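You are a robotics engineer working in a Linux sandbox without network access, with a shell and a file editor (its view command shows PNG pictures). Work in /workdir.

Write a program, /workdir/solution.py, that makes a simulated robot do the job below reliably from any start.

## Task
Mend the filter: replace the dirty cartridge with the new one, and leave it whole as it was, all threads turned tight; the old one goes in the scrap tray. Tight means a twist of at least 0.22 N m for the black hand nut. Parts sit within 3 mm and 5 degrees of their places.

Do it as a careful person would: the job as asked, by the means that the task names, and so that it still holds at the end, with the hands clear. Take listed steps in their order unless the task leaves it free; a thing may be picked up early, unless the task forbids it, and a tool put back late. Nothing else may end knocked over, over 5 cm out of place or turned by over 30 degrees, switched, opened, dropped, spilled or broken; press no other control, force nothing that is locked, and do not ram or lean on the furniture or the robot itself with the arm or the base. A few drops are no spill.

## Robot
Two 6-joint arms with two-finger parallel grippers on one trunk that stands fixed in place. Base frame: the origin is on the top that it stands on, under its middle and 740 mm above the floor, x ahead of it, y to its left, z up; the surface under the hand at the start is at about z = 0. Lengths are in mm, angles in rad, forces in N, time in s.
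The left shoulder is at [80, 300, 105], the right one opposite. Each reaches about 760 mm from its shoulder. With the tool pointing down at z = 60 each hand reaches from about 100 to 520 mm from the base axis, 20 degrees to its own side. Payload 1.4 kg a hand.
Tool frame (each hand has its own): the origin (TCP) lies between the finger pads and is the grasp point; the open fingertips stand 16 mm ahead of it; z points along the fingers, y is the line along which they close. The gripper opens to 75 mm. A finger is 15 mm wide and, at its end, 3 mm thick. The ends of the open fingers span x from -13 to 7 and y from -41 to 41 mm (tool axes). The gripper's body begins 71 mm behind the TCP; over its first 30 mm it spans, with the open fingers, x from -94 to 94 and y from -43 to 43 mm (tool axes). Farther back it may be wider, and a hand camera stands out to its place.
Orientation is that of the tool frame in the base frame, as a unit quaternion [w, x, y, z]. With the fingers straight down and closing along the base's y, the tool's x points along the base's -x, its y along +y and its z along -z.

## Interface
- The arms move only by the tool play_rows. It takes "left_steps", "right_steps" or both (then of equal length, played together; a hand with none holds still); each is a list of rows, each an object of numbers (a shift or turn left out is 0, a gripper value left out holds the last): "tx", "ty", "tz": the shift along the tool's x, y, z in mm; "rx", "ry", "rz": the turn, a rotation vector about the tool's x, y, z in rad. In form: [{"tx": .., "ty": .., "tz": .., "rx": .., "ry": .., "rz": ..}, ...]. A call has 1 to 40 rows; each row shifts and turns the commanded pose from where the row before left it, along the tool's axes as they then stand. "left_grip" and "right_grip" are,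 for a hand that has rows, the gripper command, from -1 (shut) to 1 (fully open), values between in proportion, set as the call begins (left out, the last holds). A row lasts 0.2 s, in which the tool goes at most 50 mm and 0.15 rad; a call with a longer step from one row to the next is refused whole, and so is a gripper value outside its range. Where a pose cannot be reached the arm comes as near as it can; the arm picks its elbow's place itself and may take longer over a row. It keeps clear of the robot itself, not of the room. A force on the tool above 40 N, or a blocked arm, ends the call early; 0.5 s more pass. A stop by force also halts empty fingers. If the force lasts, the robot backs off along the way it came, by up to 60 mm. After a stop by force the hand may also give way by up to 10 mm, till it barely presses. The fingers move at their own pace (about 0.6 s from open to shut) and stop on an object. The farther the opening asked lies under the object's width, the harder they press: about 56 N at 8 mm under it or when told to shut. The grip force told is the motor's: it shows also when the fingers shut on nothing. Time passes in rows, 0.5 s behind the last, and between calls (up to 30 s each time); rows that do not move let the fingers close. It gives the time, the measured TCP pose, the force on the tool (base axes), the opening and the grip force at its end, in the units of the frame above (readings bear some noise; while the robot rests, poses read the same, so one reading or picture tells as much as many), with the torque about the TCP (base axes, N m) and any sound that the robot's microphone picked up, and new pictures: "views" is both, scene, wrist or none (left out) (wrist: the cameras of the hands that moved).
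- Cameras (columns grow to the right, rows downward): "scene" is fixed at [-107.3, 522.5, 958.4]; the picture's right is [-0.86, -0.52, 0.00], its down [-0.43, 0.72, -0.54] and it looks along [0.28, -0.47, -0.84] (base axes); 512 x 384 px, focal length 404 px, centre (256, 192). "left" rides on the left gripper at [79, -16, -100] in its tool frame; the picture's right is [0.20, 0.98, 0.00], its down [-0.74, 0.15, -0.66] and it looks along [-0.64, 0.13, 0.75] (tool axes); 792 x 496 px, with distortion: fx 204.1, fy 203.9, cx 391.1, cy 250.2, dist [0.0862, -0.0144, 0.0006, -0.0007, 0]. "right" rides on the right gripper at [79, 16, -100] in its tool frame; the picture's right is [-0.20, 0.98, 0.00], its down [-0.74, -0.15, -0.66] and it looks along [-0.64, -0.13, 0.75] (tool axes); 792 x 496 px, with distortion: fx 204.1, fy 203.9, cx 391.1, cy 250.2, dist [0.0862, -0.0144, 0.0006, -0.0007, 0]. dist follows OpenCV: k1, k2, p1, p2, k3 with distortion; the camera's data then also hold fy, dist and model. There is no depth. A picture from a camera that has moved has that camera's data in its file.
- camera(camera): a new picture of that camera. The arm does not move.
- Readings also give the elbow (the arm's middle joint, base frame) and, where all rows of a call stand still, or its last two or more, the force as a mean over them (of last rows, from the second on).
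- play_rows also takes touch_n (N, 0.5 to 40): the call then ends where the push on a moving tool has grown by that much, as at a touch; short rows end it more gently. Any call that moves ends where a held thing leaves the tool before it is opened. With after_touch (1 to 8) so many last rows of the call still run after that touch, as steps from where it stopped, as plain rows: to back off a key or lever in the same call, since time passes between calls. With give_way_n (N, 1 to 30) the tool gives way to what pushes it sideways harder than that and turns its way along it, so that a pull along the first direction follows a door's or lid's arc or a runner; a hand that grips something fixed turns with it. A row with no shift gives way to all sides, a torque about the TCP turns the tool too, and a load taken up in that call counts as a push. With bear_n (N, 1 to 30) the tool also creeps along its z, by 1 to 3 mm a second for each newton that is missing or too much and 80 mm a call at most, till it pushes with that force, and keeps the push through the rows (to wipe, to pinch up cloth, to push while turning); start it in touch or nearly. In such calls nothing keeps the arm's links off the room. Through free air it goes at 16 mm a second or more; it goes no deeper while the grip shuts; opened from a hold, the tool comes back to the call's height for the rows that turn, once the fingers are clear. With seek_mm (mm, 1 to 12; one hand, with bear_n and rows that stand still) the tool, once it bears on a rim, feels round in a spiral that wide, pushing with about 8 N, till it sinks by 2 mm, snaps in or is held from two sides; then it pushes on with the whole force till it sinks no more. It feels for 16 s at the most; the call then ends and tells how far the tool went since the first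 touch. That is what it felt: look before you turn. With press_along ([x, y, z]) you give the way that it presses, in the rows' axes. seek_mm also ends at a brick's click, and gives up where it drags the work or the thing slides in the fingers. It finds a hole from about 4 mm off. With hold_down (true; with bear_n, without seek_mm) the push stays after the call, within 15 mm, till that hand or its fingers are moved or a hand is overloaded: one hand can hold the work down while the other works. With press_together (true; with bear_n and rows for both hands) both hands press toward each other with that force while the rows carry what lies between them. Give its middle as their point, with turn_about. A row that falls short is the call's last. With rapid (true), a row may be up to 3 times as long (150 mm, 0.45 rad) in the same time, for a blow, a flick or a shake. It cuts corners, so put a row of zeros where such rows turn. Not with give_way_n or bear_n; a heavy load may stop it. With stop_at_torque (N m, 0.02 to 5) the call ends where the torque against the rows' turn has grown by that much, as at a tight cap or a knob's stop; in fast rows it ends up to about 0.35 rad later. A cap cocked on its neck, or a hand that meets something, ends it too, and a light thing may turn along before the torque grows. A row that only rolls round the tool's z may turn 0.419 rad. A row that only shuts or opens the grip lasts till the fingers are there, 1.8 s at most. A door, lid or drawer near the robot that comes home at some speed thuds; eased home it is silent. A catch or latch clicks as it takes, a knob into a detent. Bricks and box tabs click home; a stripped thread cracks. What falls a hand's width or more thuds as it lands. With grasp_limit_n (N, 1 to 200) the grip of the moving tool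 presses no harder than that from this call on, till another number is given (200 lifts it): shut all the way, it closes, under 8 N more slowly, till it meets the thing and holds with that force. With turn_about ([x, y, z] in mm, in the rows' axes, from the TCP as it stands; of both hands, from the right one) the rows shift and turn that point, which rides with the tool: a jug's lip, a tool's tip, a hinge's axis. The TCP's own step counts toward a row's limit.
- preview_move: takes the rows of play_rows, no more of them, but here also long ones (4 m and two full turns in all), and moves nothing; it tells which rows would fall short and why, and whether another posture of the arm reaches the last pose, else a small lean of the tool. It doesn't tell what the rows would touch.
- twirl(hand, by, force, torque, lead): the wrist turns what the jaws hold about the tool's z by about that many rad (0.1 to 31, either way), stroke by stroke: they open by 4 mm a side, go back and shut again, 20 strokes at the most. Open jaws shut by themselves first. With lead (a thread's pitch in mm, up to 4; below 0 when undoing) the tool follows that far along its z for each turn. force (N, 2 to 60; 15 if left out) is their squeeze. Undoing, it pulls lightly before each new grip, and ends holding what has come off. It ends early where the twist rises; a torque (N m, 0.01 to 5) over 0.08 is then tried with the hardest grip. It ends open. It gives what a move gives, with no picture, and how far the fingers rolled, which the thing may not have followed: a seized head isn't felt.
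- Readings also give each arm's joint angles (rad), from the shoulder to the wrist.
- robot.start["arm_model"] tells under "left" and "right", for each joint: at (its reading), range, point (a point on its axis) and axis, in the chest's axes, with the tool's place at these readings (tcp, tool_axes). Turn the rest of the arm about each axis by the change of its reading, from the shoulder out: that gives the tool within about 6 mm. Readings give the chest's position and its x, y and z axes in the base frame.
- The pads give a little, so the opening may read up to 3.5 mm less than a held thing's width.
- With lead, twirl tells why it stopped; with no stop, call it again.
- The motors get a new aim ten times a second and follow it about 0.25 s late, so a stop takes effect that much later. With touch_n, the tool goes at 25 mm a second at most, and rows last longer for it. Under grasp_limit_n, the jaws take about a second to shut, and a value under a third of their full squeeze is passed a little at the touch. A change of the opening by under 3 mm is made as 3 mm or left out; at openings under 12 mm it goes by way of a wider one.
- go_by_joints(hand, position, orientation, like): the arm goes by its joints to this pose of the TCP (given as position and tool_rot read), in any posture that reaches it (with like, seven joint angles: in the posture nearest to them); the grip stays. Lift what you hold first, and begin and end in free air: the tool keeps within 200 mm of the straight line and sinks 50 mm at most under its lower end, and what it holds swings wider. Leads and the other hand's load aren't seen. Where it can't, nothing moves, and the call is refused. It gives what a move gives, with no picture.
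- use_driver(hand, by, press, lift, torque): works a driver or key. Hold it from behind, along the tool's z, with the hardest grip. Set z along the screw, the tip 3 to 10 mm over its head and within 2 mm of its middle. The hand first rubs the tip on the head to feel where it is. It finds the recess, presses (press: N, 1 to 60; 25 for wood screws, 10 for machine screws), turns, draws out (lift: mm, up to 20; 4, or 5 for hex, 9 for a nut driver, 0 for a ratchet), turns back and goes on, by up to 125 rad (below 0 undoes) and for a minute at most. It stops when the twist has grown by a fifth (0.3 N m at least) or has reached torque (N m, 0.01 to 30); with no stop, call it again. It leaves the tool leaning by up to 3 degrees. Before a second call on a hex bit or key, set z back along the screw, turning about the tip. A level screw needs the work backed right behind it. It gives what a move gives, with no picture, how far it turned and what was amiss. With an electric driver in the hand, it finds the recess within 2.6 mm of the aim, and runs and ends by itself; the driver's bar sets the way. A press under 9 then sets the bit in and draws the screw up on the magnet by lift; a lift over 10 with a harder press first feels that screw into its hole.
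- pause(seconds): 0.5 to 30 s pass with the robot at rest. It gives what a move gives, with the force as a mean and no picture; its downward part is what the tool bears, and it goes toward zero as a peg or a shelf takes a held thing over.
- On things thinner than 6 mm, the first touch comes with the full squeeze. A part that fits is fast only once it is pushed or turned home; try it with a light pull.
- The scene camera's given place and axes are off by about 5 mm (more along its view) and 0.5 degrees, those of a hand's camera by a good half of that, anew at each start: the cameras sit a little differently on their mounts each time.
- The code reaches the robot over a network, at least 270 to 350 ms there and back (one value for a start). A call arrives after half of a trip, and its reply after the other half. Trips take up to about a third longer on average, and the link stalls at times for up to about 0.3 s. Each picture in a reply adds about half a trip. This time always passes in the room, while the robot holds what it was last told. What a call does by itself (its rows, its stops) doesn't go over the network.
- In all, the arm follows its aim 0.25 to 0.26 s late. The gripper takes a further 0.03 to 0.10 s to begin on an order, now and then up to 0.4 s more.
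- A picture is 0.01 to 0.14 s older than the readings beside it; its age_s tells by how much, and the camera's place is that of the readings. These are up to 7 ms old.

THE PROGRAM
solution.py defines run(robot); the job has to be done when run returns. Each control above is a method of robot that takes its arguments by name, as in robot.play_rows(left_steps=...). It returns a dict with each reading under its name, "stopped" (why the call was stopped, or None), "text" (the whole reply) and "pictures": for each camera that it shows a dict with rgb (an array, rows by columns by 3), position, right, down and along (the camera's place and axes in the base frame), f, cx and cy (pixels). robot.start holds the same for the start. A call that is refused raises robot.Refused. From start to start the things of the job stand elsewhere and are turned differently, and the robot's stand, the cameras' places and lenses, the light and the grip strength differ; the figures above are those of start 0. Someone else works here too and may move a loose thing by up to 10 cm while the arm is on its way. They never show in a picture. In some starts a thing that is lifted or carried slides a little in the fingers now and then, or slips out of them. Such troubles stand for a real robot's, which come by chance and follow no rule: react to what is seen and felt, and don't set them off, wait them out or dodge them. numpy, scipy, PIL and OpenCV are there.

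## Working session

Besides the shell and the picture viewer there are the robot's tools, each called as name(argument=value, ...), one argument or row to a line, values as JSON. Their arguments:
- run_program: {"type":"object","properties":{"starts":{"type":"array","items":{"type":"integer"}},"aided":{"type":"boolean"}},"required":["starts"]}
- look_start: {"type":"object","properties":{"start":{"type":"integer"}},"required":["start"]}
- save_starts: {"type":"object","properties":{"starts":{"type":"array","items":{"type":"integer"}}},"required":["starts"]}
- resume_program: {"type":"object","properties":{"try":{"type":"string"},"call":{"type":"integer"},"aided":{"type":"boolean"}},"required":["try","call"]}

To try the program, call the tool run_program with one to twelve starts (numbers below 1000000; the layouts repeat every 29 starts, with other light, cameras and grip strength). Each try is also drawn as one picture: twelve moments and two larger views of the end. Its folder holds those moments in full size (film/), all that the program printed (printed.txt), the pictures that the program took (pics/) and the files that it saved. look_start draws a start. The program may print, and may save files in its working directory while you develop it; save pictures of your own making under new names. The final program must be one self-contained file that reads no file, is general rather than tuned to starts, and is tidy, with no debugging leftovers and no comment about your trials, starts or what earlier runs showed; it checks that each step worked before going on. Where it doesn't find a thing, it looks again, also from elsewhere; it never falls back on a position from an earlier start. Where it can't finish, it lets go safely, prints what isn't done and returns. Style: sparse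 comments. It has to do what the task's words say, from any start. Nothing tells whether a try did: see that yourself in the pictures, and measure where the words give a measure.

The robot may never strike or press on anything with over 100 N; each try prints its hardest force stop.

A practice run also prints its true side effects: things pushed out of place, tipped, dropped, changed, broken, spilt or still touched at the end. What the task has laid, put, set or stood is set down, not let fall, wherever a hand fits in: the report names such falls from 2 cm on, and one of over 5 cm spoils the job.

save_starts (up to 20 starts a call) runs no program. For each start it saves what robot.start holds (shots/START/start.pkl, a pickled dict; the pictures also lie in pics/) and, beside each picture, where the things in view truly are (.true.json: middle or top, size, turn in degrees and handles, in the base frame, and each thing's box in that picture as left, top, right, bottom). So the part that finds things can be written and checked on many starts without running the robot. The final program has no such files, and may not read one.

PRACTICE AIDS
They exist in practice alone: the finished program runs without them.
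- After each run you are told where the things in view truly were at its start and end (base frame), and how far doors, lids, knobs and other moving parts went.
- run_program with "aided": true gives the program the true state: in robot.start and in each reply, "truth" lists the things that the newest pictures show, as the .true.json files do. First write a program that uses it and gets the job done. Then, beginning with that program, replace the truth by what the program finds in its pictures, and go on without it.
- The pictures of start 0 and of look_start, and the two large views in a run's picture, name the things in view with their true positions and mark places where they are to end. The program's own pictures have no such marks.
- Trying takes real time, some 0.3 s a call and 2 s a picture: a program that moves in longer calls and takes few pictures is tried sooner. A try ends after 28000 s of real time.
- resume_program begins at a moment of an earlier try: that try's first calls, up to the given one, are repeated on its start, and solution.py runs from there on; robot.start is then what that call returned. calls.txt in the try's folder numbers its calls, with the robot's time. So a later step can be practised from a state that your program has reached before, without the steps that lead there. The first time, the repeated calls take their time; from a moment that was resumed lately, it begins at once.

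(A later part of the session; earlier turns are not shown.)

View /tmp/m0.png

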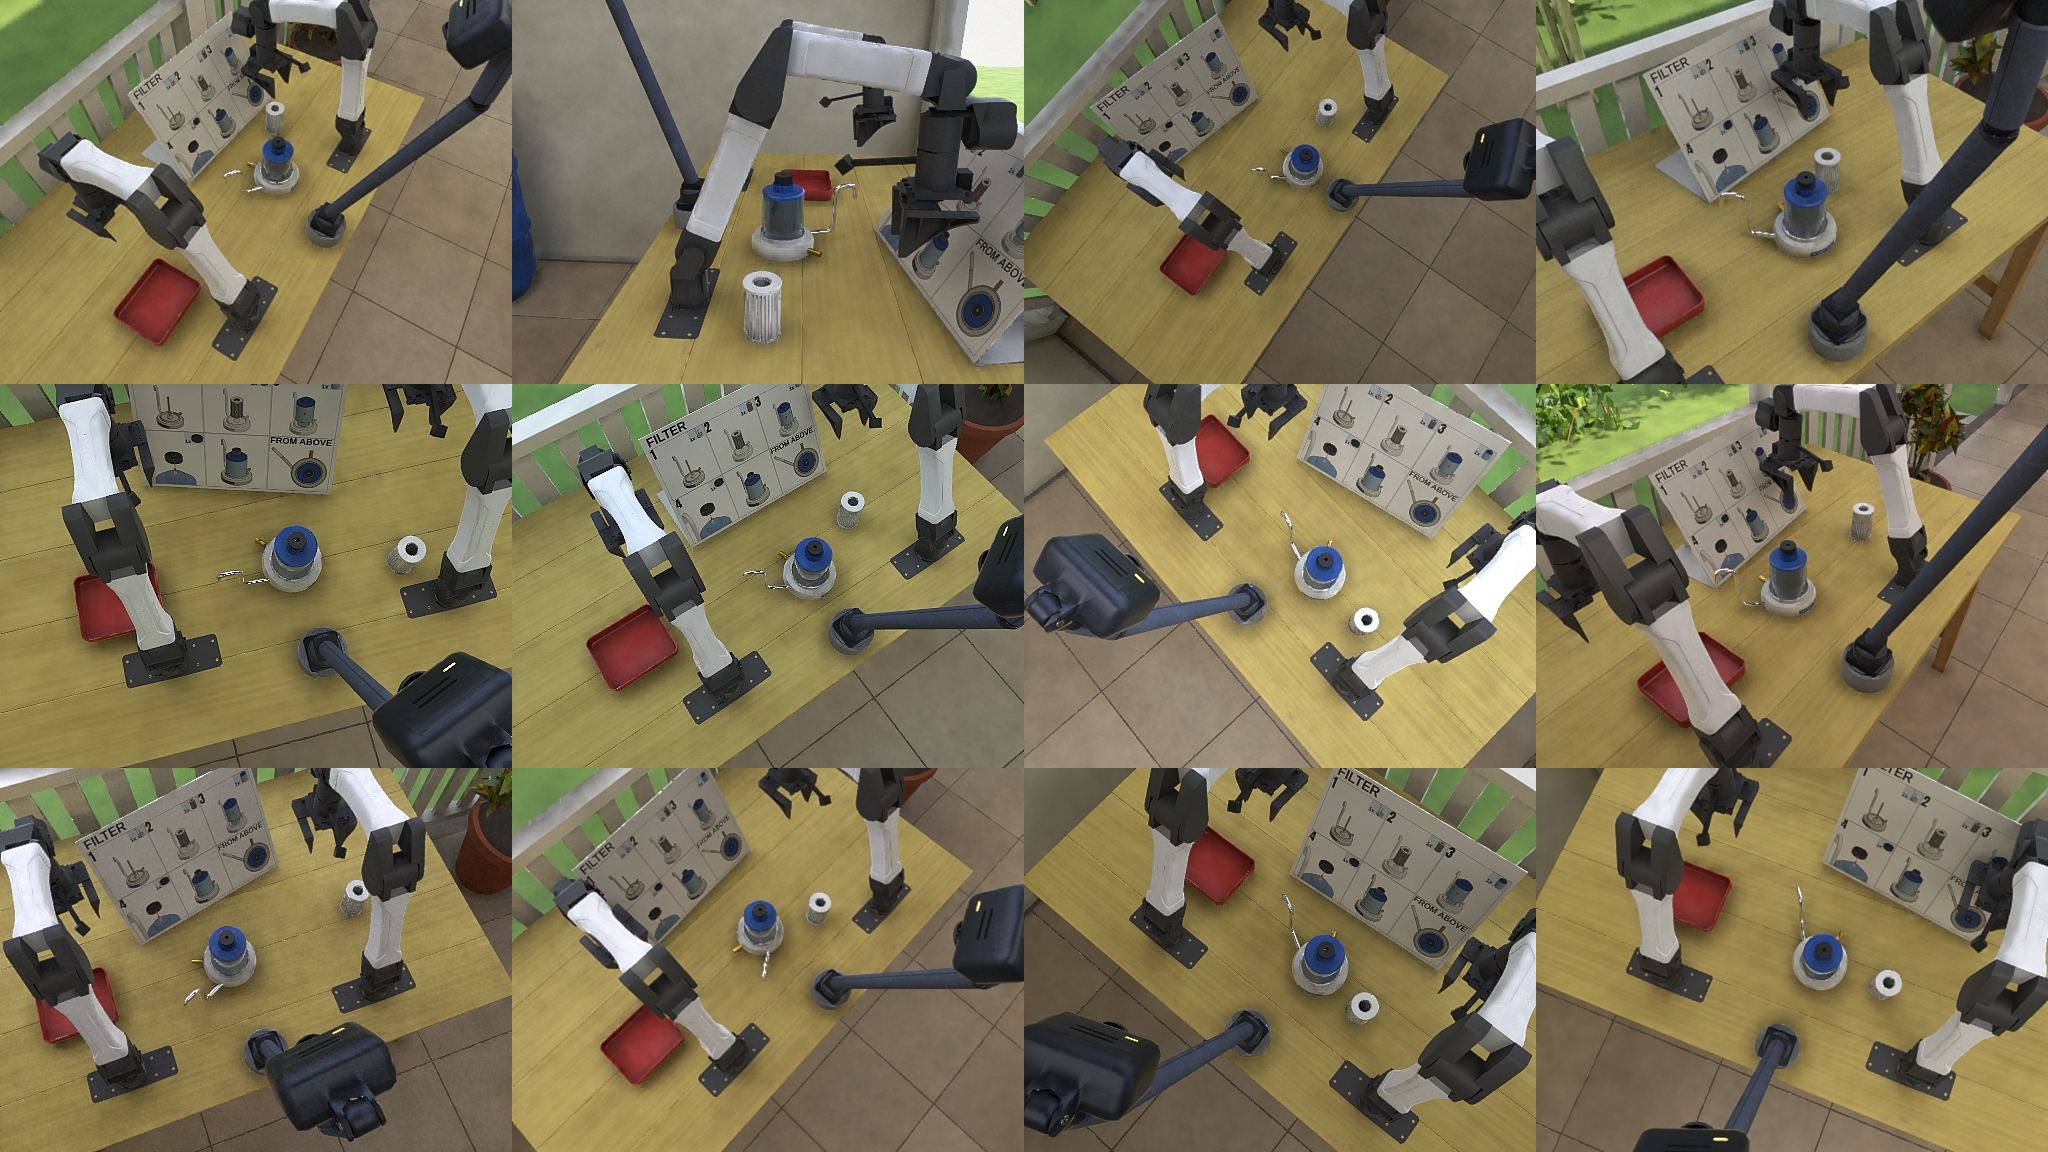

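View /tmp/m24.png

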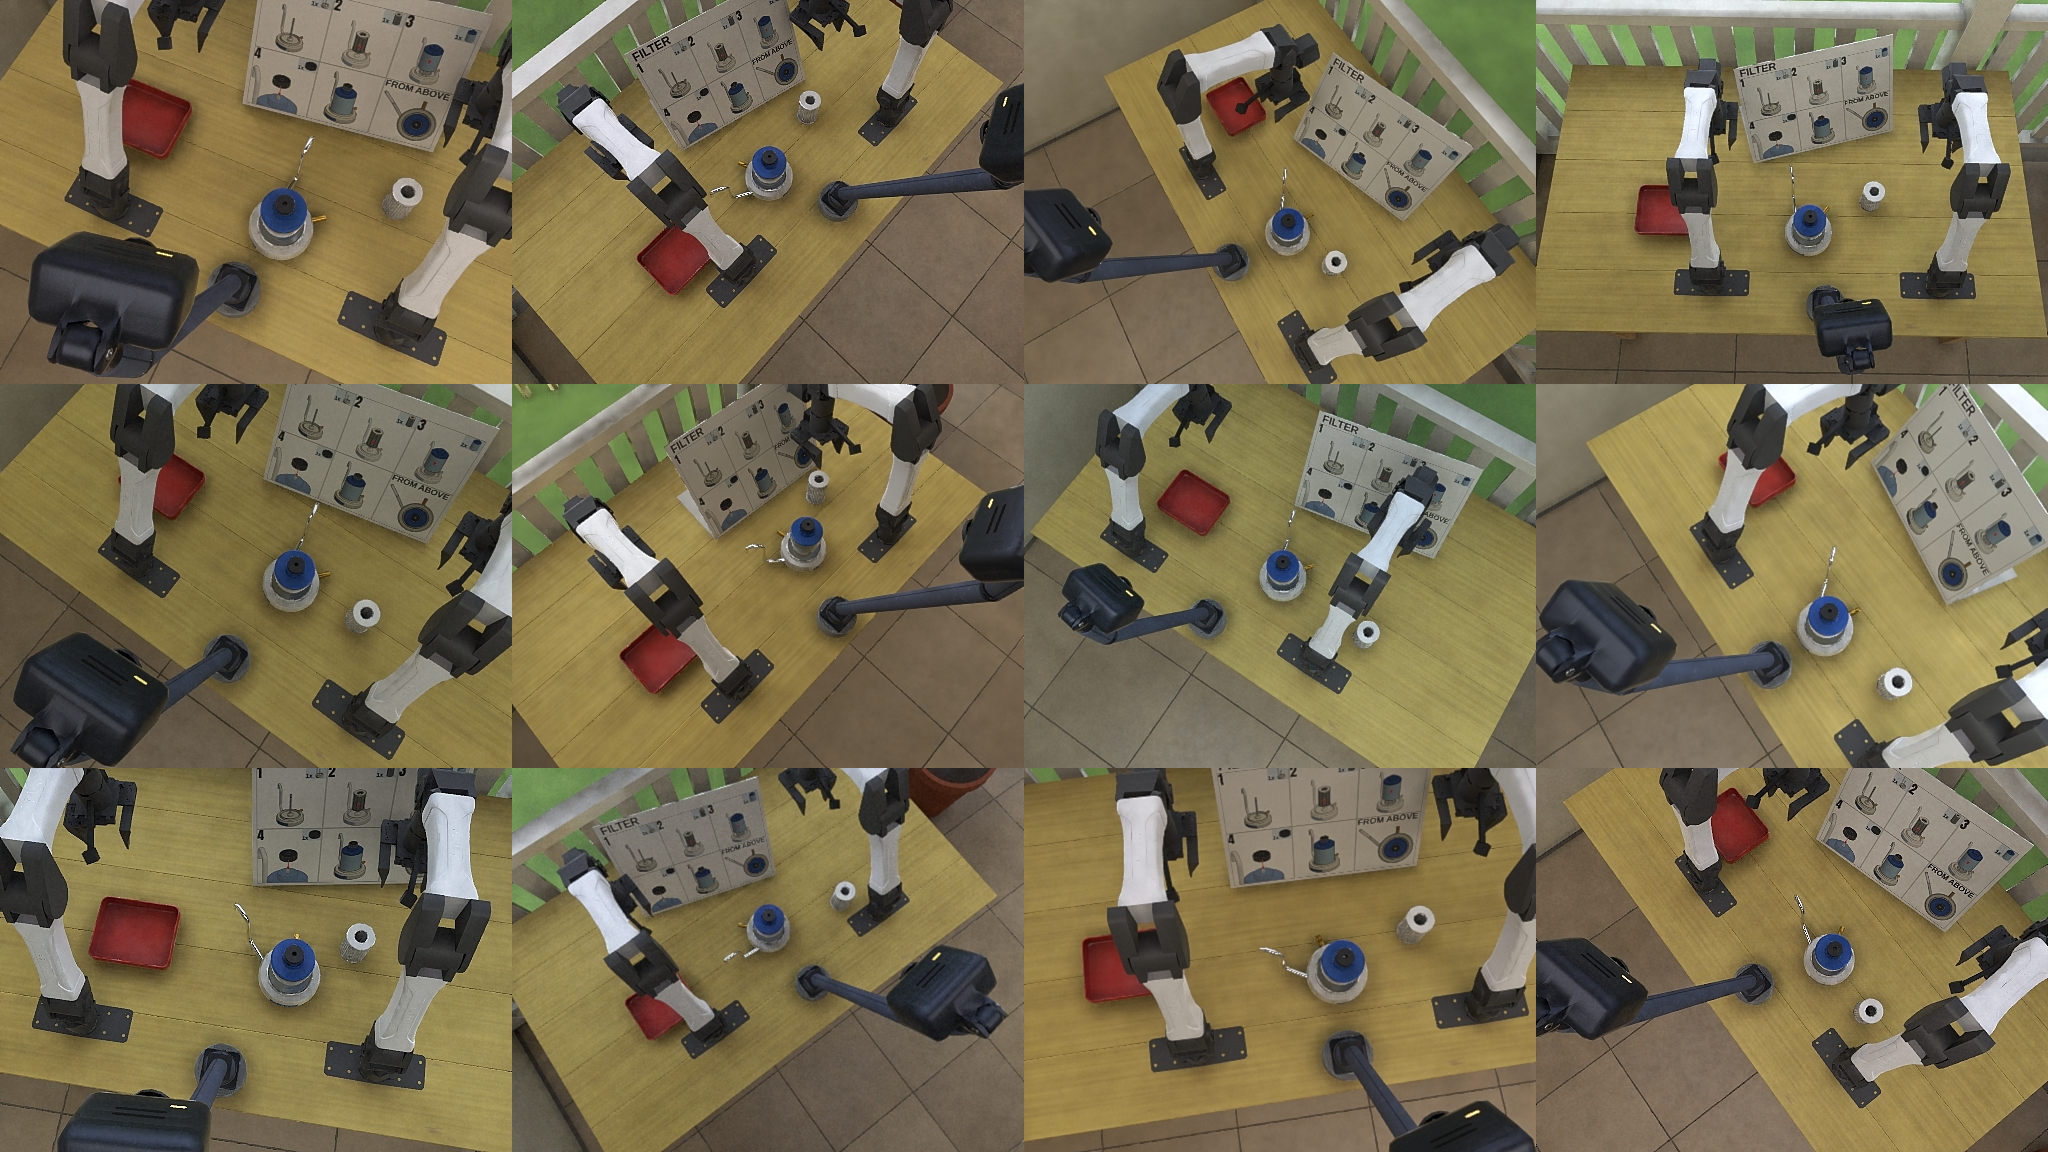

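```bash
cd /workdir; python3 -c "
from PIL import Image
W=Image.new('RGB',(1600,900))
a=Image.open('shots/1/pics/000_scene.png').crop((210,150,370,360)).resize((686,900),Image.LANCZOS);W.paste(a,(0,0))
a=Image.open('shots/5/pics/000_scene.png').crop((120,0,330,170)).resize((900,729),Image.LANCZOS);W.paste(a,(700,0))
W.save('/tmp/z.png')
"
```

```text
(no output)
```

View /tmp/z.png

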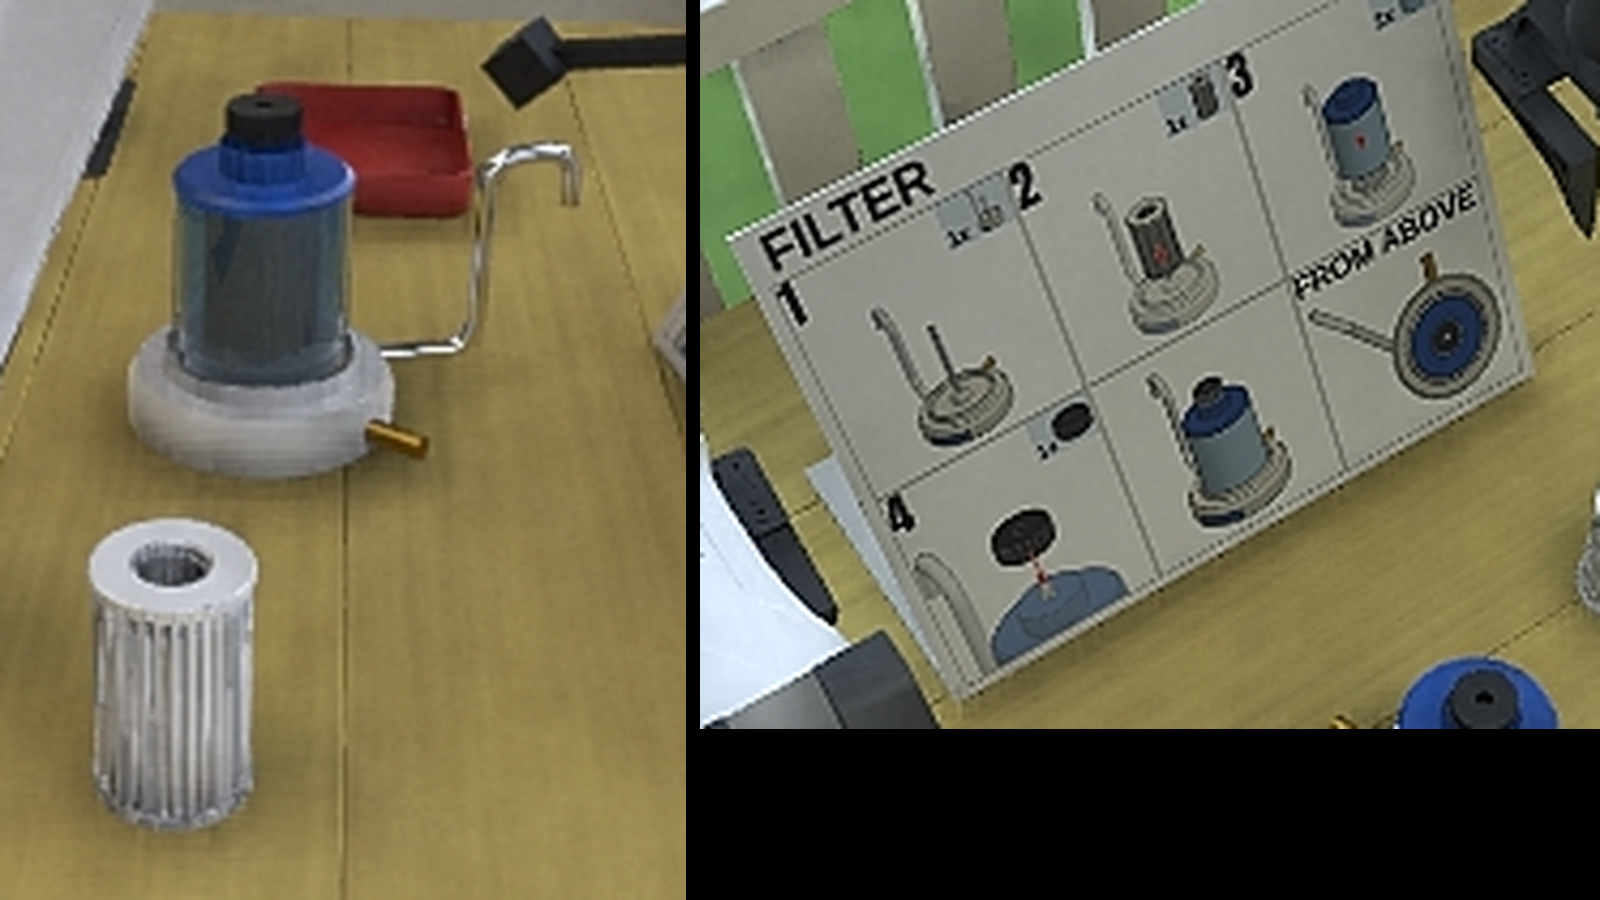

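```bash
mkdir -p /workdir/dev && cd /workdir && cat > dev/kin.py <<'EOF'
import numpy as np, pickle
from scipy.spatial.transform import Rotation as Rot
def rv(v): return Rot.from_rotvec(v).as_matrix()
def quat(q): return Rot.from_quat([q[1],q[2],q[3],q[0]]).as_matrix()
def aim(az,tilt,roll=0):
    return rv([0,0,az])@rv([0,-tilt,0])@np.diag([-1.,1,-1])@rv([0,0,roll])
IDX=[0,1,3,4,5,6]
class Kin:
    def __init__(s,start,side):
        m=start['arm_model'][side]
        s.c=np.array(start['chest position']); s.C=np.array(start['chest axes']).T
        s.at=np.array(m['at'])[IDX]; s.rng=np.array(m['range'])[IDX]
        s.p=np.array(m['point'])[IDX]@s.C.T+s.c; s.a=np.array(m['axis'])[IDX]@s.C.T
        s.a/=np.linalg.norm(s.a,axis=1)[:,None]
        s.tcp=s.C@np.array(m['tcp'])+s.c; s.R=Rot.from_matrix(s.C@np.array(m['tool_axes']).T).as_matrix()
    def fk(s,q,full=False):
        R=np.eye(3);t=np.zeros(3);P=[];A=[]
        for i in range(6):
            P.append(R@s.p[i]+t);A.append(R@s.a[i])
            Q=rv(s.a[i]*(q[i]-s.at[i]))
            t=t+R@(s.p[i]-Q@s.p[i]);R=R@Q
        if full: return R@s.tcp+t,R@s.R,np.array(P),np.array(A)
        return R@s.tcp+t,R@s.R
    def ik(s,p,R,q=None):
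        q=np.array(s.at if q is None else q,float)
        for _ in range(60):
            pp,RR,P,A=s.fk(q,True)
            e=np.r_[p-pp,200*Rot.from_matrix(R@RR.T).as_rotvec()]
            if np.abs(e).max()<.02:break
            J=np.vstack([np.cross(A,pp-P).T,200*A.T])
            d=np.linalg.solve(J.T@J+25*np.eye(6),J.T@e)
            q=q+d*min(1,.3/np.abs(d).max())
        return q,np.abs(e).max(),np.minimum(q-s.rng[:,0],s.rng[:,1]-q)
EOF
cd dev && python3 -c "
from kin import *
np.set_printoptions(precision=2,suppress=True,linewidth=150)
s=pickle.load(open('../shots/0/start.pkl','rb'))
k=Kin(s,'right')
for tilt in (0,5,10,20,25,30,35,40):
  row=[]
  for r in (150,200,240,280,320,360,400,430):
    az=1.0
    zs=[]
    for z in range(0,380,5):
      q,e,m=k.ik(np.array([60+r*np.cos(az),-300+r*np.sin(az),z]),aim(az,np.radians(tilt)))
      if e<.5 and m.min()>0: zs.append(z)
    row.append((r,zs[0],zs[-1]) if zs else None)
  print(tilt,row)
for roll in (-1.8,-1.2,-.6,0,.6,1.2,1.8):
  row=[]
  for r in (150,200,240,280,320,360,400,430):
    az=1.0
    zs=[]
    for z in range(100,200,2):
      q,e,m=k.ik(np.array([60+r*np.cos(az),-300+r*np.sin(az),z]),aim(az,0,roll))
      if e<.5 and m.min()>0: zs.append(z)
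    row.append((r,zs[-1]) if zs else None)
  print('roll',roll,row)
"
```

```text
0 [(150, 0, 165), (200, 0, 175), (240, 0, 175), (280, 0, 170), (320, 0, 160), (360, 0, 140), (400, 0, 110), (430, 0, 80)]
5 [(150, 0, 180), (200, 0, 195), (240, 0, 195), (280, 0, 195), (320, 0, 185), (360, 0, 165), (400, 0, 140), (430, 0, 115)]
10 [(150, 0, 195), (200, 0, 210), (240, 0, 215), (280, 0, 215), (320, 0, 205), (360, 0, 195), (400, 0, 170), (430, 0, 150)]
20 [(150, 0, 225), (200, 0, 250), (240, 0, 255), (280, 0, 260), (320, 0, 255), (360, 0, 245), (400, 0, 225), (430, 0, 210)]
25 [(150, 0, 245), (200, 0, 270), (240, 0, 280), (280, 0, 280), (320, 0, 280), (360, 0, 270), (400, 0, 255), (430, 0, 235)]
30 [(150, 0, 265), (200, 0, 290), (240, 0, 300), (280, 0, 305), (320, 0, 305), (360, 0, 295), (400, 0, 280), (430, 0, 265)]
35 [(150, 0, 285), (200, 0, 310), (240, 0, 325), (280, 0, 330), (320, 0, 325), (360, 0, 320), (400, 0, 305), (430, 0, 290)]
40 [(150, 0, 310), (200, 0, 335), (240, 0, 345), (280, 0, 350), (320, 0, 350), (360, 0, 345), (400, 0, 330), (430, 0, 315)]
roll -1.8 [(150, 150), (200, 170), (240, 178), (280, 180), (320, 176), (360, 164), (400, 148), (430, 128)]
roll -1.2 [(150, 162), (200, 174), (240, 180), (280, 178), (320, 170), (360, 154), (400, 132), (430, 108)]
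roll -0.6 [(150, 168), (200, 178), (240, 178), (280, 174), (320, 164), (360, 144), (400, 118), None]
roll 0 [(150, 168), (200, 178), (240, 178), (280, 172), (320, 160), (360, 140), (400, 112), None]
roll 0.6 [(150, 168), (200, 178), (240, 178), (280, 174), (320, 164), (360, 144), (400, 118), None]
roll 1.2 [(150, 162), (200, 174), (240, 180), (280, 178), (320, 170), (360, 154), (400, 132), (430, 108)]
roll 1.8 [(150, 150), (200, 170), (240, 178), (280, 180), (320, 176), (360, 164), (400, 148), (430, 128)]
```

```bash
cd /workdir && cat > dev/lib.py <<'EOF'
import numpy as np, pickle, os, time
from kin import *
np.set_printoptions(precision=2,suppress=True,linewidth=160)
BASE={'left':np.array([60.,300]),'right':np.array([60.,-300])}
def rvec(R): return Rot.from_matrix(R).as_rotvec()
class Dev:
    def __init__(s,robot):
        s.robot=robot; s.r=robot.start; s.log=[('start',{},robot.start)]
        s.cmd={h:s.pose(h) for h in ('left','right')}
    def pose(s,h): return np.array(s.r[h+'_position'],float),quat(s.r[h+'_tool_rot'])
    def call(s,name,**k):
        s.r=getattr(s.robot,name)(**k); s.log.append((name,k,s.r)); return s.r
    def rows(s,p0,R0,p1,R1,step=30,turn=.12):
        w=rvec(R0.T@R1)
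        n=max(1,int(np.ceil(max(np.linalg.norm(p1-p0)/step,np.linalg.norm(w)/turn))))
        out=[]
        for i in range(n):
            t=(R0@rv(w*i/n)).T@(p1-p0)/n
            out.append(dict(zip(('tx','ty','tz','rx','ry','rz'),map(float,[*t,*(w/n)]))))
        return out
    def go(s,h,p,R=None,step=30,turn=.12,frm='cmd',tail=0,**k):
        p=np.array(p,float)
        p0,R0=s.cmd[h] if frm=='cmd' else s.pose(h)
        if R is None:R=s.cmd[h][1]
        rows=s.rows(p0,R0,p,R,step,turn)+[{}]*tail
        if 'grip' in k: k[h+'_grip']=k.pop('grip')
        r=s.call('play_rows',**{h+'_steps':rows},**k)
        s.cmd[h]=(p,R)
        s.show(h); return r
    def show(s,h,tag=''):
        r=s.r;p,R=s.pose(h);c=s.cmd[h]
        print(len(s.log)-1,tag,h,'t%.1f'%r['time'],'p',p,'err',p-c[0],np.degrees(rvec(R@c[1].T)),'F',r[h+'_contact_force'],'M',r[h+'_moment'],'w',r[h+'_gripper_width'],r[h+'_grip_force'],r['stopped'] or '')
    def truth(s,name):
        for n,k,r in s.log[::-1]:
            t=r.get('truth')
            if t:
                for x in (t['things'] if isinstance(t,dict) else t):
                    if x['name']==name: return x
    def save(s):
        pickle.dump(s.log,open('log.pkl','wb'))
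def azim(h,p): return np.arctan2(p[1]-BASE[h][1],p[0]-BASE[h][0])
EOF
cat > solution.py <<'EOF'
import sys; sys.path.insert(0,'/workdir/dev')
from lib import *
def run(robot):
    print(os.getcwd(), os.listdir('.'))
    d=Dev(robot)
    print(robot.start.get('truth'))
    print([a for a in dir(robot) if not a.startswith('_')])
    h='right'
    n=np.array(d.truth('black hand nut')['centre'])
    az=azim(h,n); u=np.array([np.cos(az),np.sin(az),0])
    p,R=d.cmd[h]
    d.go(h,p+[-20,0,35])
    d.go(h,[260,-290,240],aim(0,np.radians(25)))
    print(d.r['text'])
    for i in range(3):
        d.go(h,d.cmd[h][0])
    d.go(h,[n[0],n[1],240],aim(az,np.radians(25)),views='both')
    print(d.r['text'])
    d.go(h,d.cmd[h][0],tail=5)
    for i in range(5): d.go(h,d.cmd[h][0]+[0,1,0])
    for i in range(5): d.go(h,d.cmd[h][0]+[0,-1,0])
    for i in range(5): d.go(h,d.cmd[h][0]+[0,0,1])
    for i in range(5): d.go(h,d.cmd[h][0]+[0,0,-1])
    d.go(h,[n[0],n[1],195],aim(az,np.radians(25)),views='wrist')
    d.go(h,[n[0],n[1],190],aim(az,np.radians(10)),views='wrist')
    d.go(h,[n[0],n[1],175],aim(az,np.radians(0)),views='wrist')
    d.go(h,[n[0],n[1],155],aim(az,np.radians(0)),views='both')
    d.go(h,[n[0],n[1],170],aim(az,np.radians(0),1.0),views='both')
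    d.go(h,[n[0],n[1],170],aim(az,np.radians(0),-1.0),views='both')
    d.go(h,[n[0],n[1],200],aim(az,np.radians(15),0),views='both')
    d.save()
EOF
```

```text
(no output)
```

run_program(
  starts=[0],
  aided=true,
)

```text
start 0: the program ran to its end; ended at 48 s after 34 calls; force stops 0; side effects: none; picture: runs/003_start0/film.png
truly, at the start (base frame, mm): water filter base middle [210.0, -47.0, 76.0], turned -84.0 degrees; cartridge middle [295.0, -248.0, 45.0], turned -16.0 degrees; clear filter housing middle [197.0, -86.0, 87.0], turned -84.0 degrees; black hand nut middle [197.0, -86.0, 153.0], turned -84.0 degrees; dirty cartridge middle [197.0, -86.0, 75.0], turned -84.0 degrees; scrap top [255.0, 380.0, 4.0], turned -90.0 degrees; scrap tray middle [255.0, 380.0, 15.0], turned -90.0 degrees; leaflet middle [479.0, -152.0, 133.0], turned -94.0 degrees
truly, at the end (base frame, mm): water filter base middle [210.0, -47.0, 76.0], turned -84.0 degrees; cartridge middle [295.0, -248.0, 45.0], turned -16.0 degrees; clear filter housing middle [197.0, -86.0, 87.0], turned -84.0 degrees; black hand nut middle [197.0, -86.0, 153.0], turned -84.0 degrees; dirty cartridge middle [197.0, -86.0, 75.0], turned -84.0 degrees; scrap top [255.0, 380.0, 4.0], turned -90.0 degrees; scrap tray middle [255.0, 380.0, 15.0], turned -90.0 degrees; leaflet middle [479.0, -152.0, 133.0], turned -94.0 degrees
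6  right t20.1 p [197.1 -83.8 240.3] err [0.1 1.2 0.3] [ 0.13 -0.18 -0.11] F [0.1, 3.0, 2.4] M [-0.01, 0.02, 0.0] w 74.9 0.0 
17  right t21.2 p [197.  -85.1 239.8] err [ 0.   0.9 -0.2] [ 0.   -0.13 -0.22] F [-0.9, 1.9, 0.0] M [0.02, -0.03, -0.03] w 74.9 0.2 
18  right t22.2 p [197.1 -85.1 239.7] err [ 0.1  0.9 -1.3] [ 0.   -0.13 -0.22] F [0.2, 0.9, 0.3] M [0.0, -0.02, 0.0] w 74.9 0.1 
19  right t23.3 p [196.8 -85.  241.6] err [-0.2  1.  -0.4] [ 0.2  -0.3  -0.07] F [0.5, -0.3, -2.1] M [0.03, -0.01, -0.01] w 74.9 0.1 
20  right t24.3 p [197.1 -85.6 242.4] err [ 0.1  0.4 -0.6] [ 0.11 -0.32 -0.25] F [-0.7, -0.1, -1.4] M [0.01, -0.04, 0.01] w 74.9 0.1 
21  right t25.3 p [196.7 -85.5 243.7] err [-0.3  0.5 -0.3] [ 0.25 -0.4  -0.08] F [-1.0, -0.4, -2.8] M [0.0, -0.03, -0.02] w 74.9 0.1 
22  right t26.4 p [196.7 -85.6 244.9] err [-0.3  0.4 -0.1] [ 0.25 -0.4  -0.08] F [-0.8, -0.9, -1.9] M [0.03, -0.02, -0.01] w 74.9 0.0 
23  right t27.4 p [196.3 -85.7 244.4] err [-0.7  0.3  0.4] [ 0.2  -0.3  -0.07] F [0.1, 0.7, 2.1] M [0.02, -0.03, -0.01] w 74.9 0.1 
24  right t28.4 p [196.9 -86.1 243.5] err [-0.1 -0.1  0.5] [ 0.06 -0.23 -0.23] F [0.3, 1.2, 0.6] M [-0.03, 0.0, 0.0] w 74.9 0.1 
25  right t29.5 p [196.1 -86.3 242.1] err [-0.9 -0.3  0.1] [-0.17 -0.09 -0.13] F [1.0, 0.4, 1.8] M [-0.03, 0.01, -0.01] w 74.9 0.0 
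26  right t30.6 p [195.6 -86.5 240.7] err [-1.4 -0.5 -0.3] [-0.25 -0.01 -0.02] F [1.6, 2.4, 1.9] M [-0.05, 0.01, -0.03] w 74.9 0.1 
27  right t31.6 p [196.  -86.9 239.3] err [-1.  -0.9 -0.7] [-0.32 -0.05 -0.14] F [1.0, 1.9, 2.0] M [-0.04, 0.02, 0.01] w 74.9 0.0 
28  right t32.9 p [196.1 -86.3 195.4] err [-0.9 -0.3  0.4] [-0.16 -0.06 -0.29] F [-0.5, 1.9, 2.6] M [-0.02, 0.04, -0.02] w 74.9 0.0 
29  right t34.5 p [196.5 -85.7 190.1] err [-0.5  0.3  0.1] [0.23 0.31 0.17] F [-1.9, -1.5, -2.3] M [0.01, -0.02, 0.0] w 74.9 0.0 
30  right t35.9 p [196.2 -86.3 174.7] err [-0.8 -0.3 -0.3] [ 0.31 -0.09  0.37] F [-1.6, -3.0, -2.6] M [0.02, 0.01, 0.04] w 74.9 0.1 
31  right t37.1 p [195.9 -86.3 155.6] err [-1.1 -0.3  0.6] [-0.05  0.1   0.37] F [2.2, 2.9, 1.3] M [0.01, 0.03, -0.01] w 74.9 0.0 
32  right t40.0 p [198.  -86.2 170.4] err [ 1.  -0.2  0.4] [ 0.11 -0.11  0.61] F [1.6, 1.7, 1.4] M [0.02, 0.03, 0.05] w 74.9 0.1 
33  right t44.6 p [196.7 -86.  170.2] err [-0.3  0.   0.2] [-0.39  0.25 -0.27] F [2.1, 3.0, 1.6] M [0.02, 0.03, -0.02] w 74.9 0.1 
34  right t47.6 p [194.9 -85.8 200.3] err [-2.1  0.2  0.3] [-0.25  0.44  0.39] F [0.8, 2.4, 2.3] M [-0.02, 0.02, 0.07] w 74.9 0.1
```

```bash
cd /workdir/runs/003_start0; ls . pics film; head -c 5000 printed.txt; head -5 calls.txt
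```

```text
.:
calls.txt
film
film.png
log.pkl
pics
printed.txt
solution.py

film:
00_0s.png
01_6s.png
02_9s.png
03_14s.png
04_19s.png
05_24s.png
06_36s.png
07_37s.png
08_40s.png
09_45s.png
10_48s.png
11_48s.png

pics:
000_left.json
000_left.png
000_right.json
000_right.png
000_scene.json
000_scene.png
007_right.json
007_right.png
007_scene.json
007_scene.png
033_right.json
033_right.png
034_right.json
034_right.png
035_right.json
035_right.png
037_right.json
037_right.png
037_scene.json
037_scene.png
038_right.json
038_right.png
038_scene.json
038_scene.png
039_right.json
039_right.png
039_scene.json
039_scene.png
040_right.json
040_right.png
040_scene.json
040_scene.png
/workdir/runs/003_start0 ['.link', 'solution.py', 'printed.txt', 'pics']
[{'name': 'water filter base', 'centre': [210.0, -47.0, 76.0], 'size': [202.0, 163.0, 152.0], 'yaw': -84.0, 'tilt': 0, 'foot_top_z': [0.0, 152.0]}, {'name': 'cartridge', 'centre': [295.0, -248.0, 45.0], 'size': [57.0, 57.0, 90.0], 'yaw': -16.0, 'tilt': 0, 'foot_top_z': [0.0, 90.0]}, {'name': 'clear filter housing', 'centre': [197.0, -86.0, 87.0], 'size': [84.0, 84.0, 114.0], 'yaw': -84.0, 'tilt': 0, 'foot_top_z': [30.0, 144.0]}, {'name': 'black hand nut', 'centre': [197.0, -86.0, 153.0], 'size': [36.0, 36.0, 17.0], 'yaw': -84.0, 'tilt': 0, 'foot_top_z': [144.0, 161.0]}, {'name': 'dirty cartridge', 'centre': [197.0, -86.0, 75.0], 'size': [57.0, 57.0, 90.0], 'yaw': -84.0, 'tilt': 0, 'foot_top_z': [30.0, 120.0]}, {'name': 'scrap', 'top': [255.0, 380.0, 4.0], 'size': [164.0, 134.0], 'yaw': -90.0}, {'name': 'scrap tray', 'centre': [255.0, 380.0, 15.0], 'size': [170.0, 140.0, 30.0], 'yaw': -90.0, 'tilt': 0, 'foot_top_z': [0.0, 30.0]}, {'name': 'leaflet', 'centre': [479.0, -152.0, 133.0], 'size': [420.0, 193.0, 265.0], 'yaw': -94.0, 'tilt':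 0, 'foot_top_z': [0.0, 265.0]}]
['Refused', 'start']
1  right t1.1 p [ 288.6 -296.8  163.8] err [ 0.1  0.5 -1.4] [-0.    0.11  0.11] F [0.6, -1.5, -1.4] M [0.01, -0.01, -0.01] w 74.9 0.0 
2  right t2.8 p [ 259.3 -289.2  239.5] err [-0.7  0.8 -0.5] [-0.32  0.76  0.4 ] F [-1.6, -0.6, -2.3] M [0.02, 0.0, 0.0] w 74.9 0.1 
time: 2.8
left_position: [399.1, 297.3, 122.7]
left_tool_rot: [0.003, -0.002, 1.0, -0.002]
left_contact_force: [0.9, 0.0, -0.7]
left_moment: [0.02, -0.04, 0.02]
left_gripper_width: 74.9
left_grip_force: 0.0
left_joint angles: [0.005, 0.429, 0.0, 1.311, 1.396, 1.567, 0.009]
left_elbow: [190.0, 299.0, 345.1]
right_position: [259.3, -289.2, 239.5]
right_tool_rot: [0.21, -0.004, 0.978, -0.002]
right_contact_force: [-1.6, -0.6, -2.3]
right_moment: [0.02, 0.0, 0.0]
right_gripper_width: 74.9
right_grip_force: 0.1
right_joint angles: [0.066, -0.377, 0.0, 1.665, 1.431, 1.599, 0.052]
right_elbow: [-17.1, -305.0, 349.9]
right joints allow a turn about the tool's z of: [2.269, -2.269]
chest position: [-0.0, -0.0, 105.0]
chest axes: [[1.0, 0.0, 0.0], [0.0, 1.0, 0.0], [0.0, 0.0, 1.0]]
3  right t3.8 p [ 259.3 -289.1  239.6] err [-0.7  0.9 -0.4] [-0.32  0.76  0.4 ] F [-0.1, -0.5, -0.8] M [0.0, 0.04, 0.02] w 74.9 0.1 
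4  right t4.8 p [ 259.3 -289.1  239.7] err [-0.7  0.9 -0.3] [-0.32  0.76  0.4 ] F [-0.2, -0.3, -0.2] M [0.01, 0.04, 0.01] w 74.9 0.0 
5  right t5.9 p [ 259.3 -289.1  239.7] err [-0.7  0.9 -0.3] [-0.32  0.76  0.4 ] F [-0.5, -0.8, -1.0] M [0.03, 0.03, 0.04] w 74.9 0.0 
6  right t8.5 p [196.7 -87.6 238.1] err [-0.3 -1.6 -1.9] [-0.14 -0.05 -0.38] F [-0.7, -2.3, -1.9] M [-0.01, 0.04, -0.04] w 74.9 0.2 
time: 8.5
left_position: [399.1, 297.4, 122.7]
left_tool_rot: [0.003, -0.002, 1.0, -0.002]
left_contact_force: [-0.2, 0.4, 0.0]
left_moment: [0.02, -0.01, 0.01]
left_gripper_width: 74.9
left_grip_force: 0.0
left_joint angles: [0.005, 0.429, 0.0, 1.311, 1.396, 1.567, 0.009]
left_elbow: [190.0, 299.0, 345.1]
right_position: [196.7, -87.6, 238.1]
right_tool_rot: [0.19, -0.466, 0.858, 0.102]
right_contact_force: [-0.7, -2.3, -1.9]
right_moment: [-0.01, 0.04, -0.04]
right_gripper_width: 74.9
right_grip_force: 0.2
right_joint angles: [1.002, -0.209, 0.0, 1.564, 1.354, 1.576, 0.005]
right_elbow: [40.8, -329.0, 363.0]
right joints allow a turn about the tool's z of: [2.094, -2.094]
chest position: [-0.0, -0.0, 105.0]
chest axes: [[1.0, 0.0, 0.0], [0.0, 1.0, 0.0], [0.0, 0.0, 1.0]]
7  right t10.8 p [196.9 -87.1 238.5] err [-0.1 -1.1 -1.5] [-0.09 -0.15 -0.4 ] F [-1.1, -0.8, -2.6] M [-0.01, 0.01, -0.03] w 74.9 0.1 
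8  right t11.9 p [197.4 -85.6 239.4] err [ 0.4 -0.6 -0.6] [-0.1  -0.18 -0.24] F [-0.7, -2.3, -2.3] M [-0.02, -0.01, -0.02] w 74.9 0.1 
9  right t12.9 p [197.4 -85.5 239.4] err [ 0.4 -1.5 -0.6] [-0.1  -0.18 -0.24] F [-0.5, -1.4, -2.1] M [0.02, 0.0, -0.02] w 74.9 0.0 
10  right t13.9 p [197.1 -84.5 238.9] err [ 0.1 -1.5 -1.1] [-0.19 -0.11 -0.04] F [-0.8, -1.6, -2.6] M [0.0, 0.01, -0.05] w 74.9 0.0 
11  right t14.9 p [197.1 -83.  239.3] err [ 0.1 -1.  -0.7] [-0.05 -0.18  0.13] F [-1.0, -2.3, -2.9] M [-0.01, -0.01, -0.01] w 74.9 0.1 
12  right t16.0 p [196.9 -81.4 240.2] err [-0.1 -0.4  0.2] [-0.06 -0.22  0.28] F [-0.8, -3.2, -2.9] M [-0.03, -0.03, 0.03] w 74.9 0.2 
13  right t17.0 p [197.5 -82.2 240.3] err [ 0.5 -0.2  0.3] [ 0.07 -0.12  0.05] F [0.8, 1.3, 2.5] M [-0.03, -0.03, 0.0] w 74.9 0.2 
14  right t18.0 p [197.5 -82.2 240.3] err [0.5 0.8 0.3] [-0.03 -0.17  0.03] F [0.9, 1.2, 1.4] M [0.01, 0.0, 0.0] w 74.9 0.0 
15  right t19.1 p [197.3 -83.1 240.4] err [0.3 0.9 0.4] [ 0.05 -0.26 -0.08] F [0.9, 1.8, 1.8] M [0.0, 0.04, 0.0] w 74.9 0.1 
16  right t20.1 p [197.1 -83.8 240.3] err [0.1 1.2 0.3] [ 0.13 -0.18 -0.11] F [0.1, 3.0, 2.4] M [-0.01, 0.02, 0.0] w 74.9 0.0 
17  right t21.2 p [197.  -85.1 239.8] err [ 0.   0.9 -0.2] [ 0.   -0.13 -0.22] F [-0.9, 1.9, 0.0] M [0.02, -0.03, -0.03] w 74.9 0.2 
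18  right t21 1.1 s play_rows
2 2.8 s play_rows
3 3.8 s play_rows
4 4.8 s play_rows
5 5.9 s play_rows
```

View /workdir/runs/003_start0/film.png

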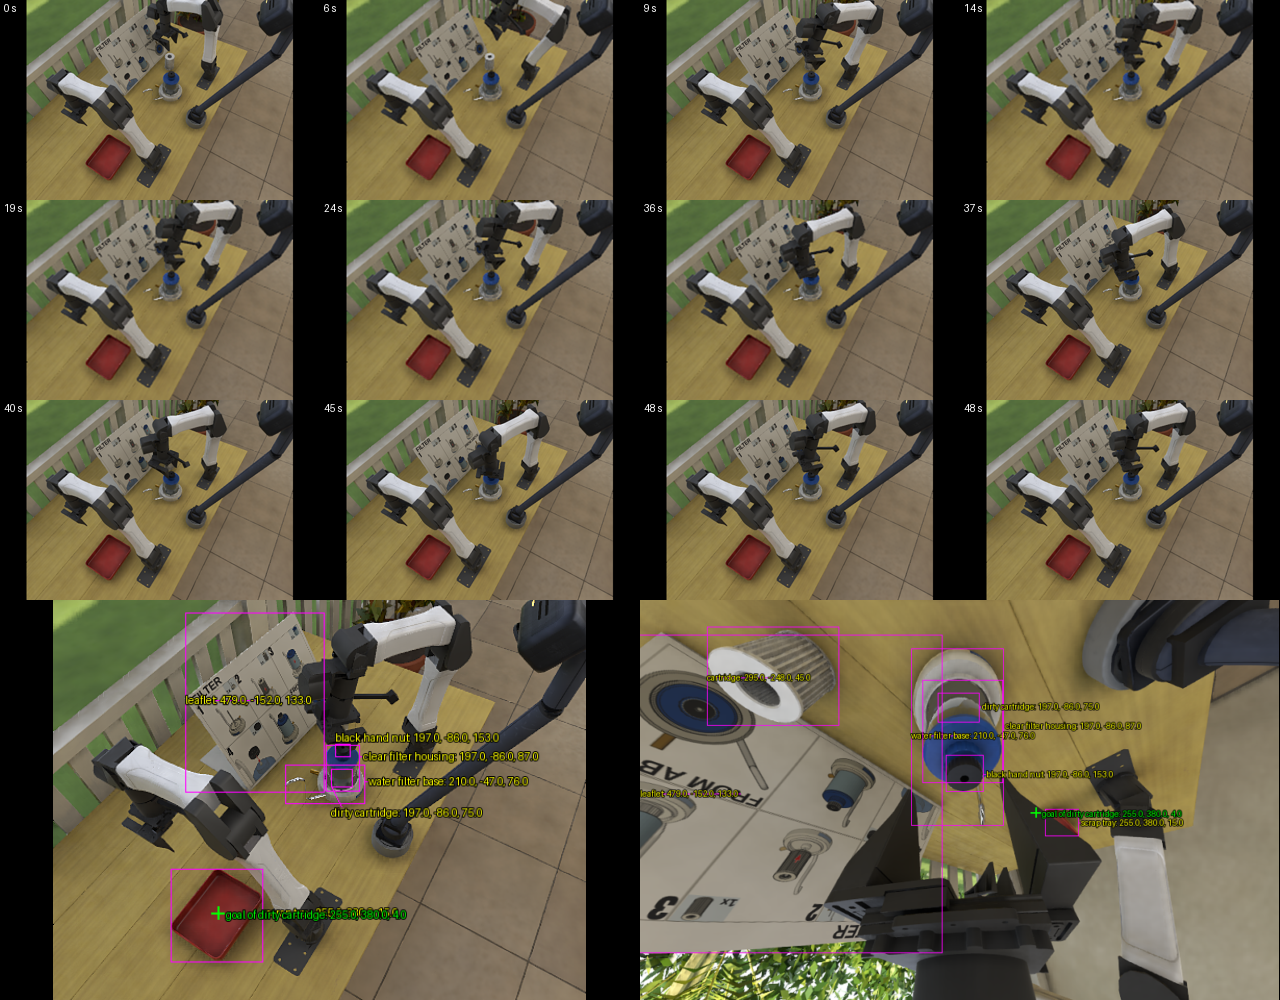

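```bash
cd /workdir && cat > dev/viz.py <<'EOF'
import numpy as np, pickle, cv2
from kin import *
np.set_printoptions(precision=2,suppress=True,linewidth=160)
def camR(p): return Rot.from_matrix(np.array([p['right'],p['down'],p['along']]).T).as_matrix()
def proj(p,X,pose=None):
    c,R=pose if pose else (p['position'],camR(p))
    Y=(np.asarray(X,float)-c)@R
    x,y=Y[...,0]/Y[...,2],Y[...,1]/Y[...,2]
    k1,k2,p1,p2,k3=p.get('dist',np.zeros(5))
    r=x*x+y*y;g=1+k1*r+k2*r*r
    return np.stack([p['f']*(x*g+2*p1*x*y+p2*(r+2*x*x))+p['cx'],p.get('fy',p['f'])*(y*g+p1*(r+2*y*y)+2*p2*x*y)+p['cy']],-1)
def circ(c,r,z,n=60):
    a=np.linspace(0,2*np.pi,n)
    return np.stack([c[0]+r*np.cos(a),c[1]+r*np.sin(a),z+0*a],-1)
def crop(p,box,s,pts=(),gamma=1):
    x0,y0,x1,y1=box
    im=p['rgb'][y0:y1,x0:x1]
    if gamma!=1: im=(255*(im/255.)**gamma).astype(np.uint8)
    im=cv2.resize(im,None,fx=s,fy=s,interpolation=cv2.INTER_CUBIC)
    for u in pts:
        for a in u: cv2.circle(im,(int((a[0]-x0+.5)*s),int((a[1]-y0+.5)*s)),1,(255,0,255),-1)
    return im
def grid(ims,n,name='/tmp/z.png'):
    h=max(i.shape[0] for i in ims);w=max(i.shape[1] for i in ims)
    W=np.zeros((h*((len(ims)+n-1)//n),w*n,3),np.uint8)
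    for k,i in enumerate(ims): W[k//n*h:k//n*h+i.shape[0],k%n*w:k%n*w+i.shape[1]]=i
    cv2.imwrite(name,W[...,::-1])
def load(run): 
    import glob
    return pickle.load(open(glob.glob(f'/workdir/runs/{run}*/log.pkl')[0],'rb'))
EOF
cd dev && python3 -c "
from viz import *
L=load('003')
ims=[]
for i in (6,28,30,31,32,33):
    p=L[i][2]['pictures']['right']
    c=(197,-86)
    ims.append(crop(p,(270,20,530,320),2.4,[proj(p,circ(c,r,z)) for r,z in ((18,161),(42,130),(42,30))],.7))
grid(ims,3)
"
```

```text
(no output)
```

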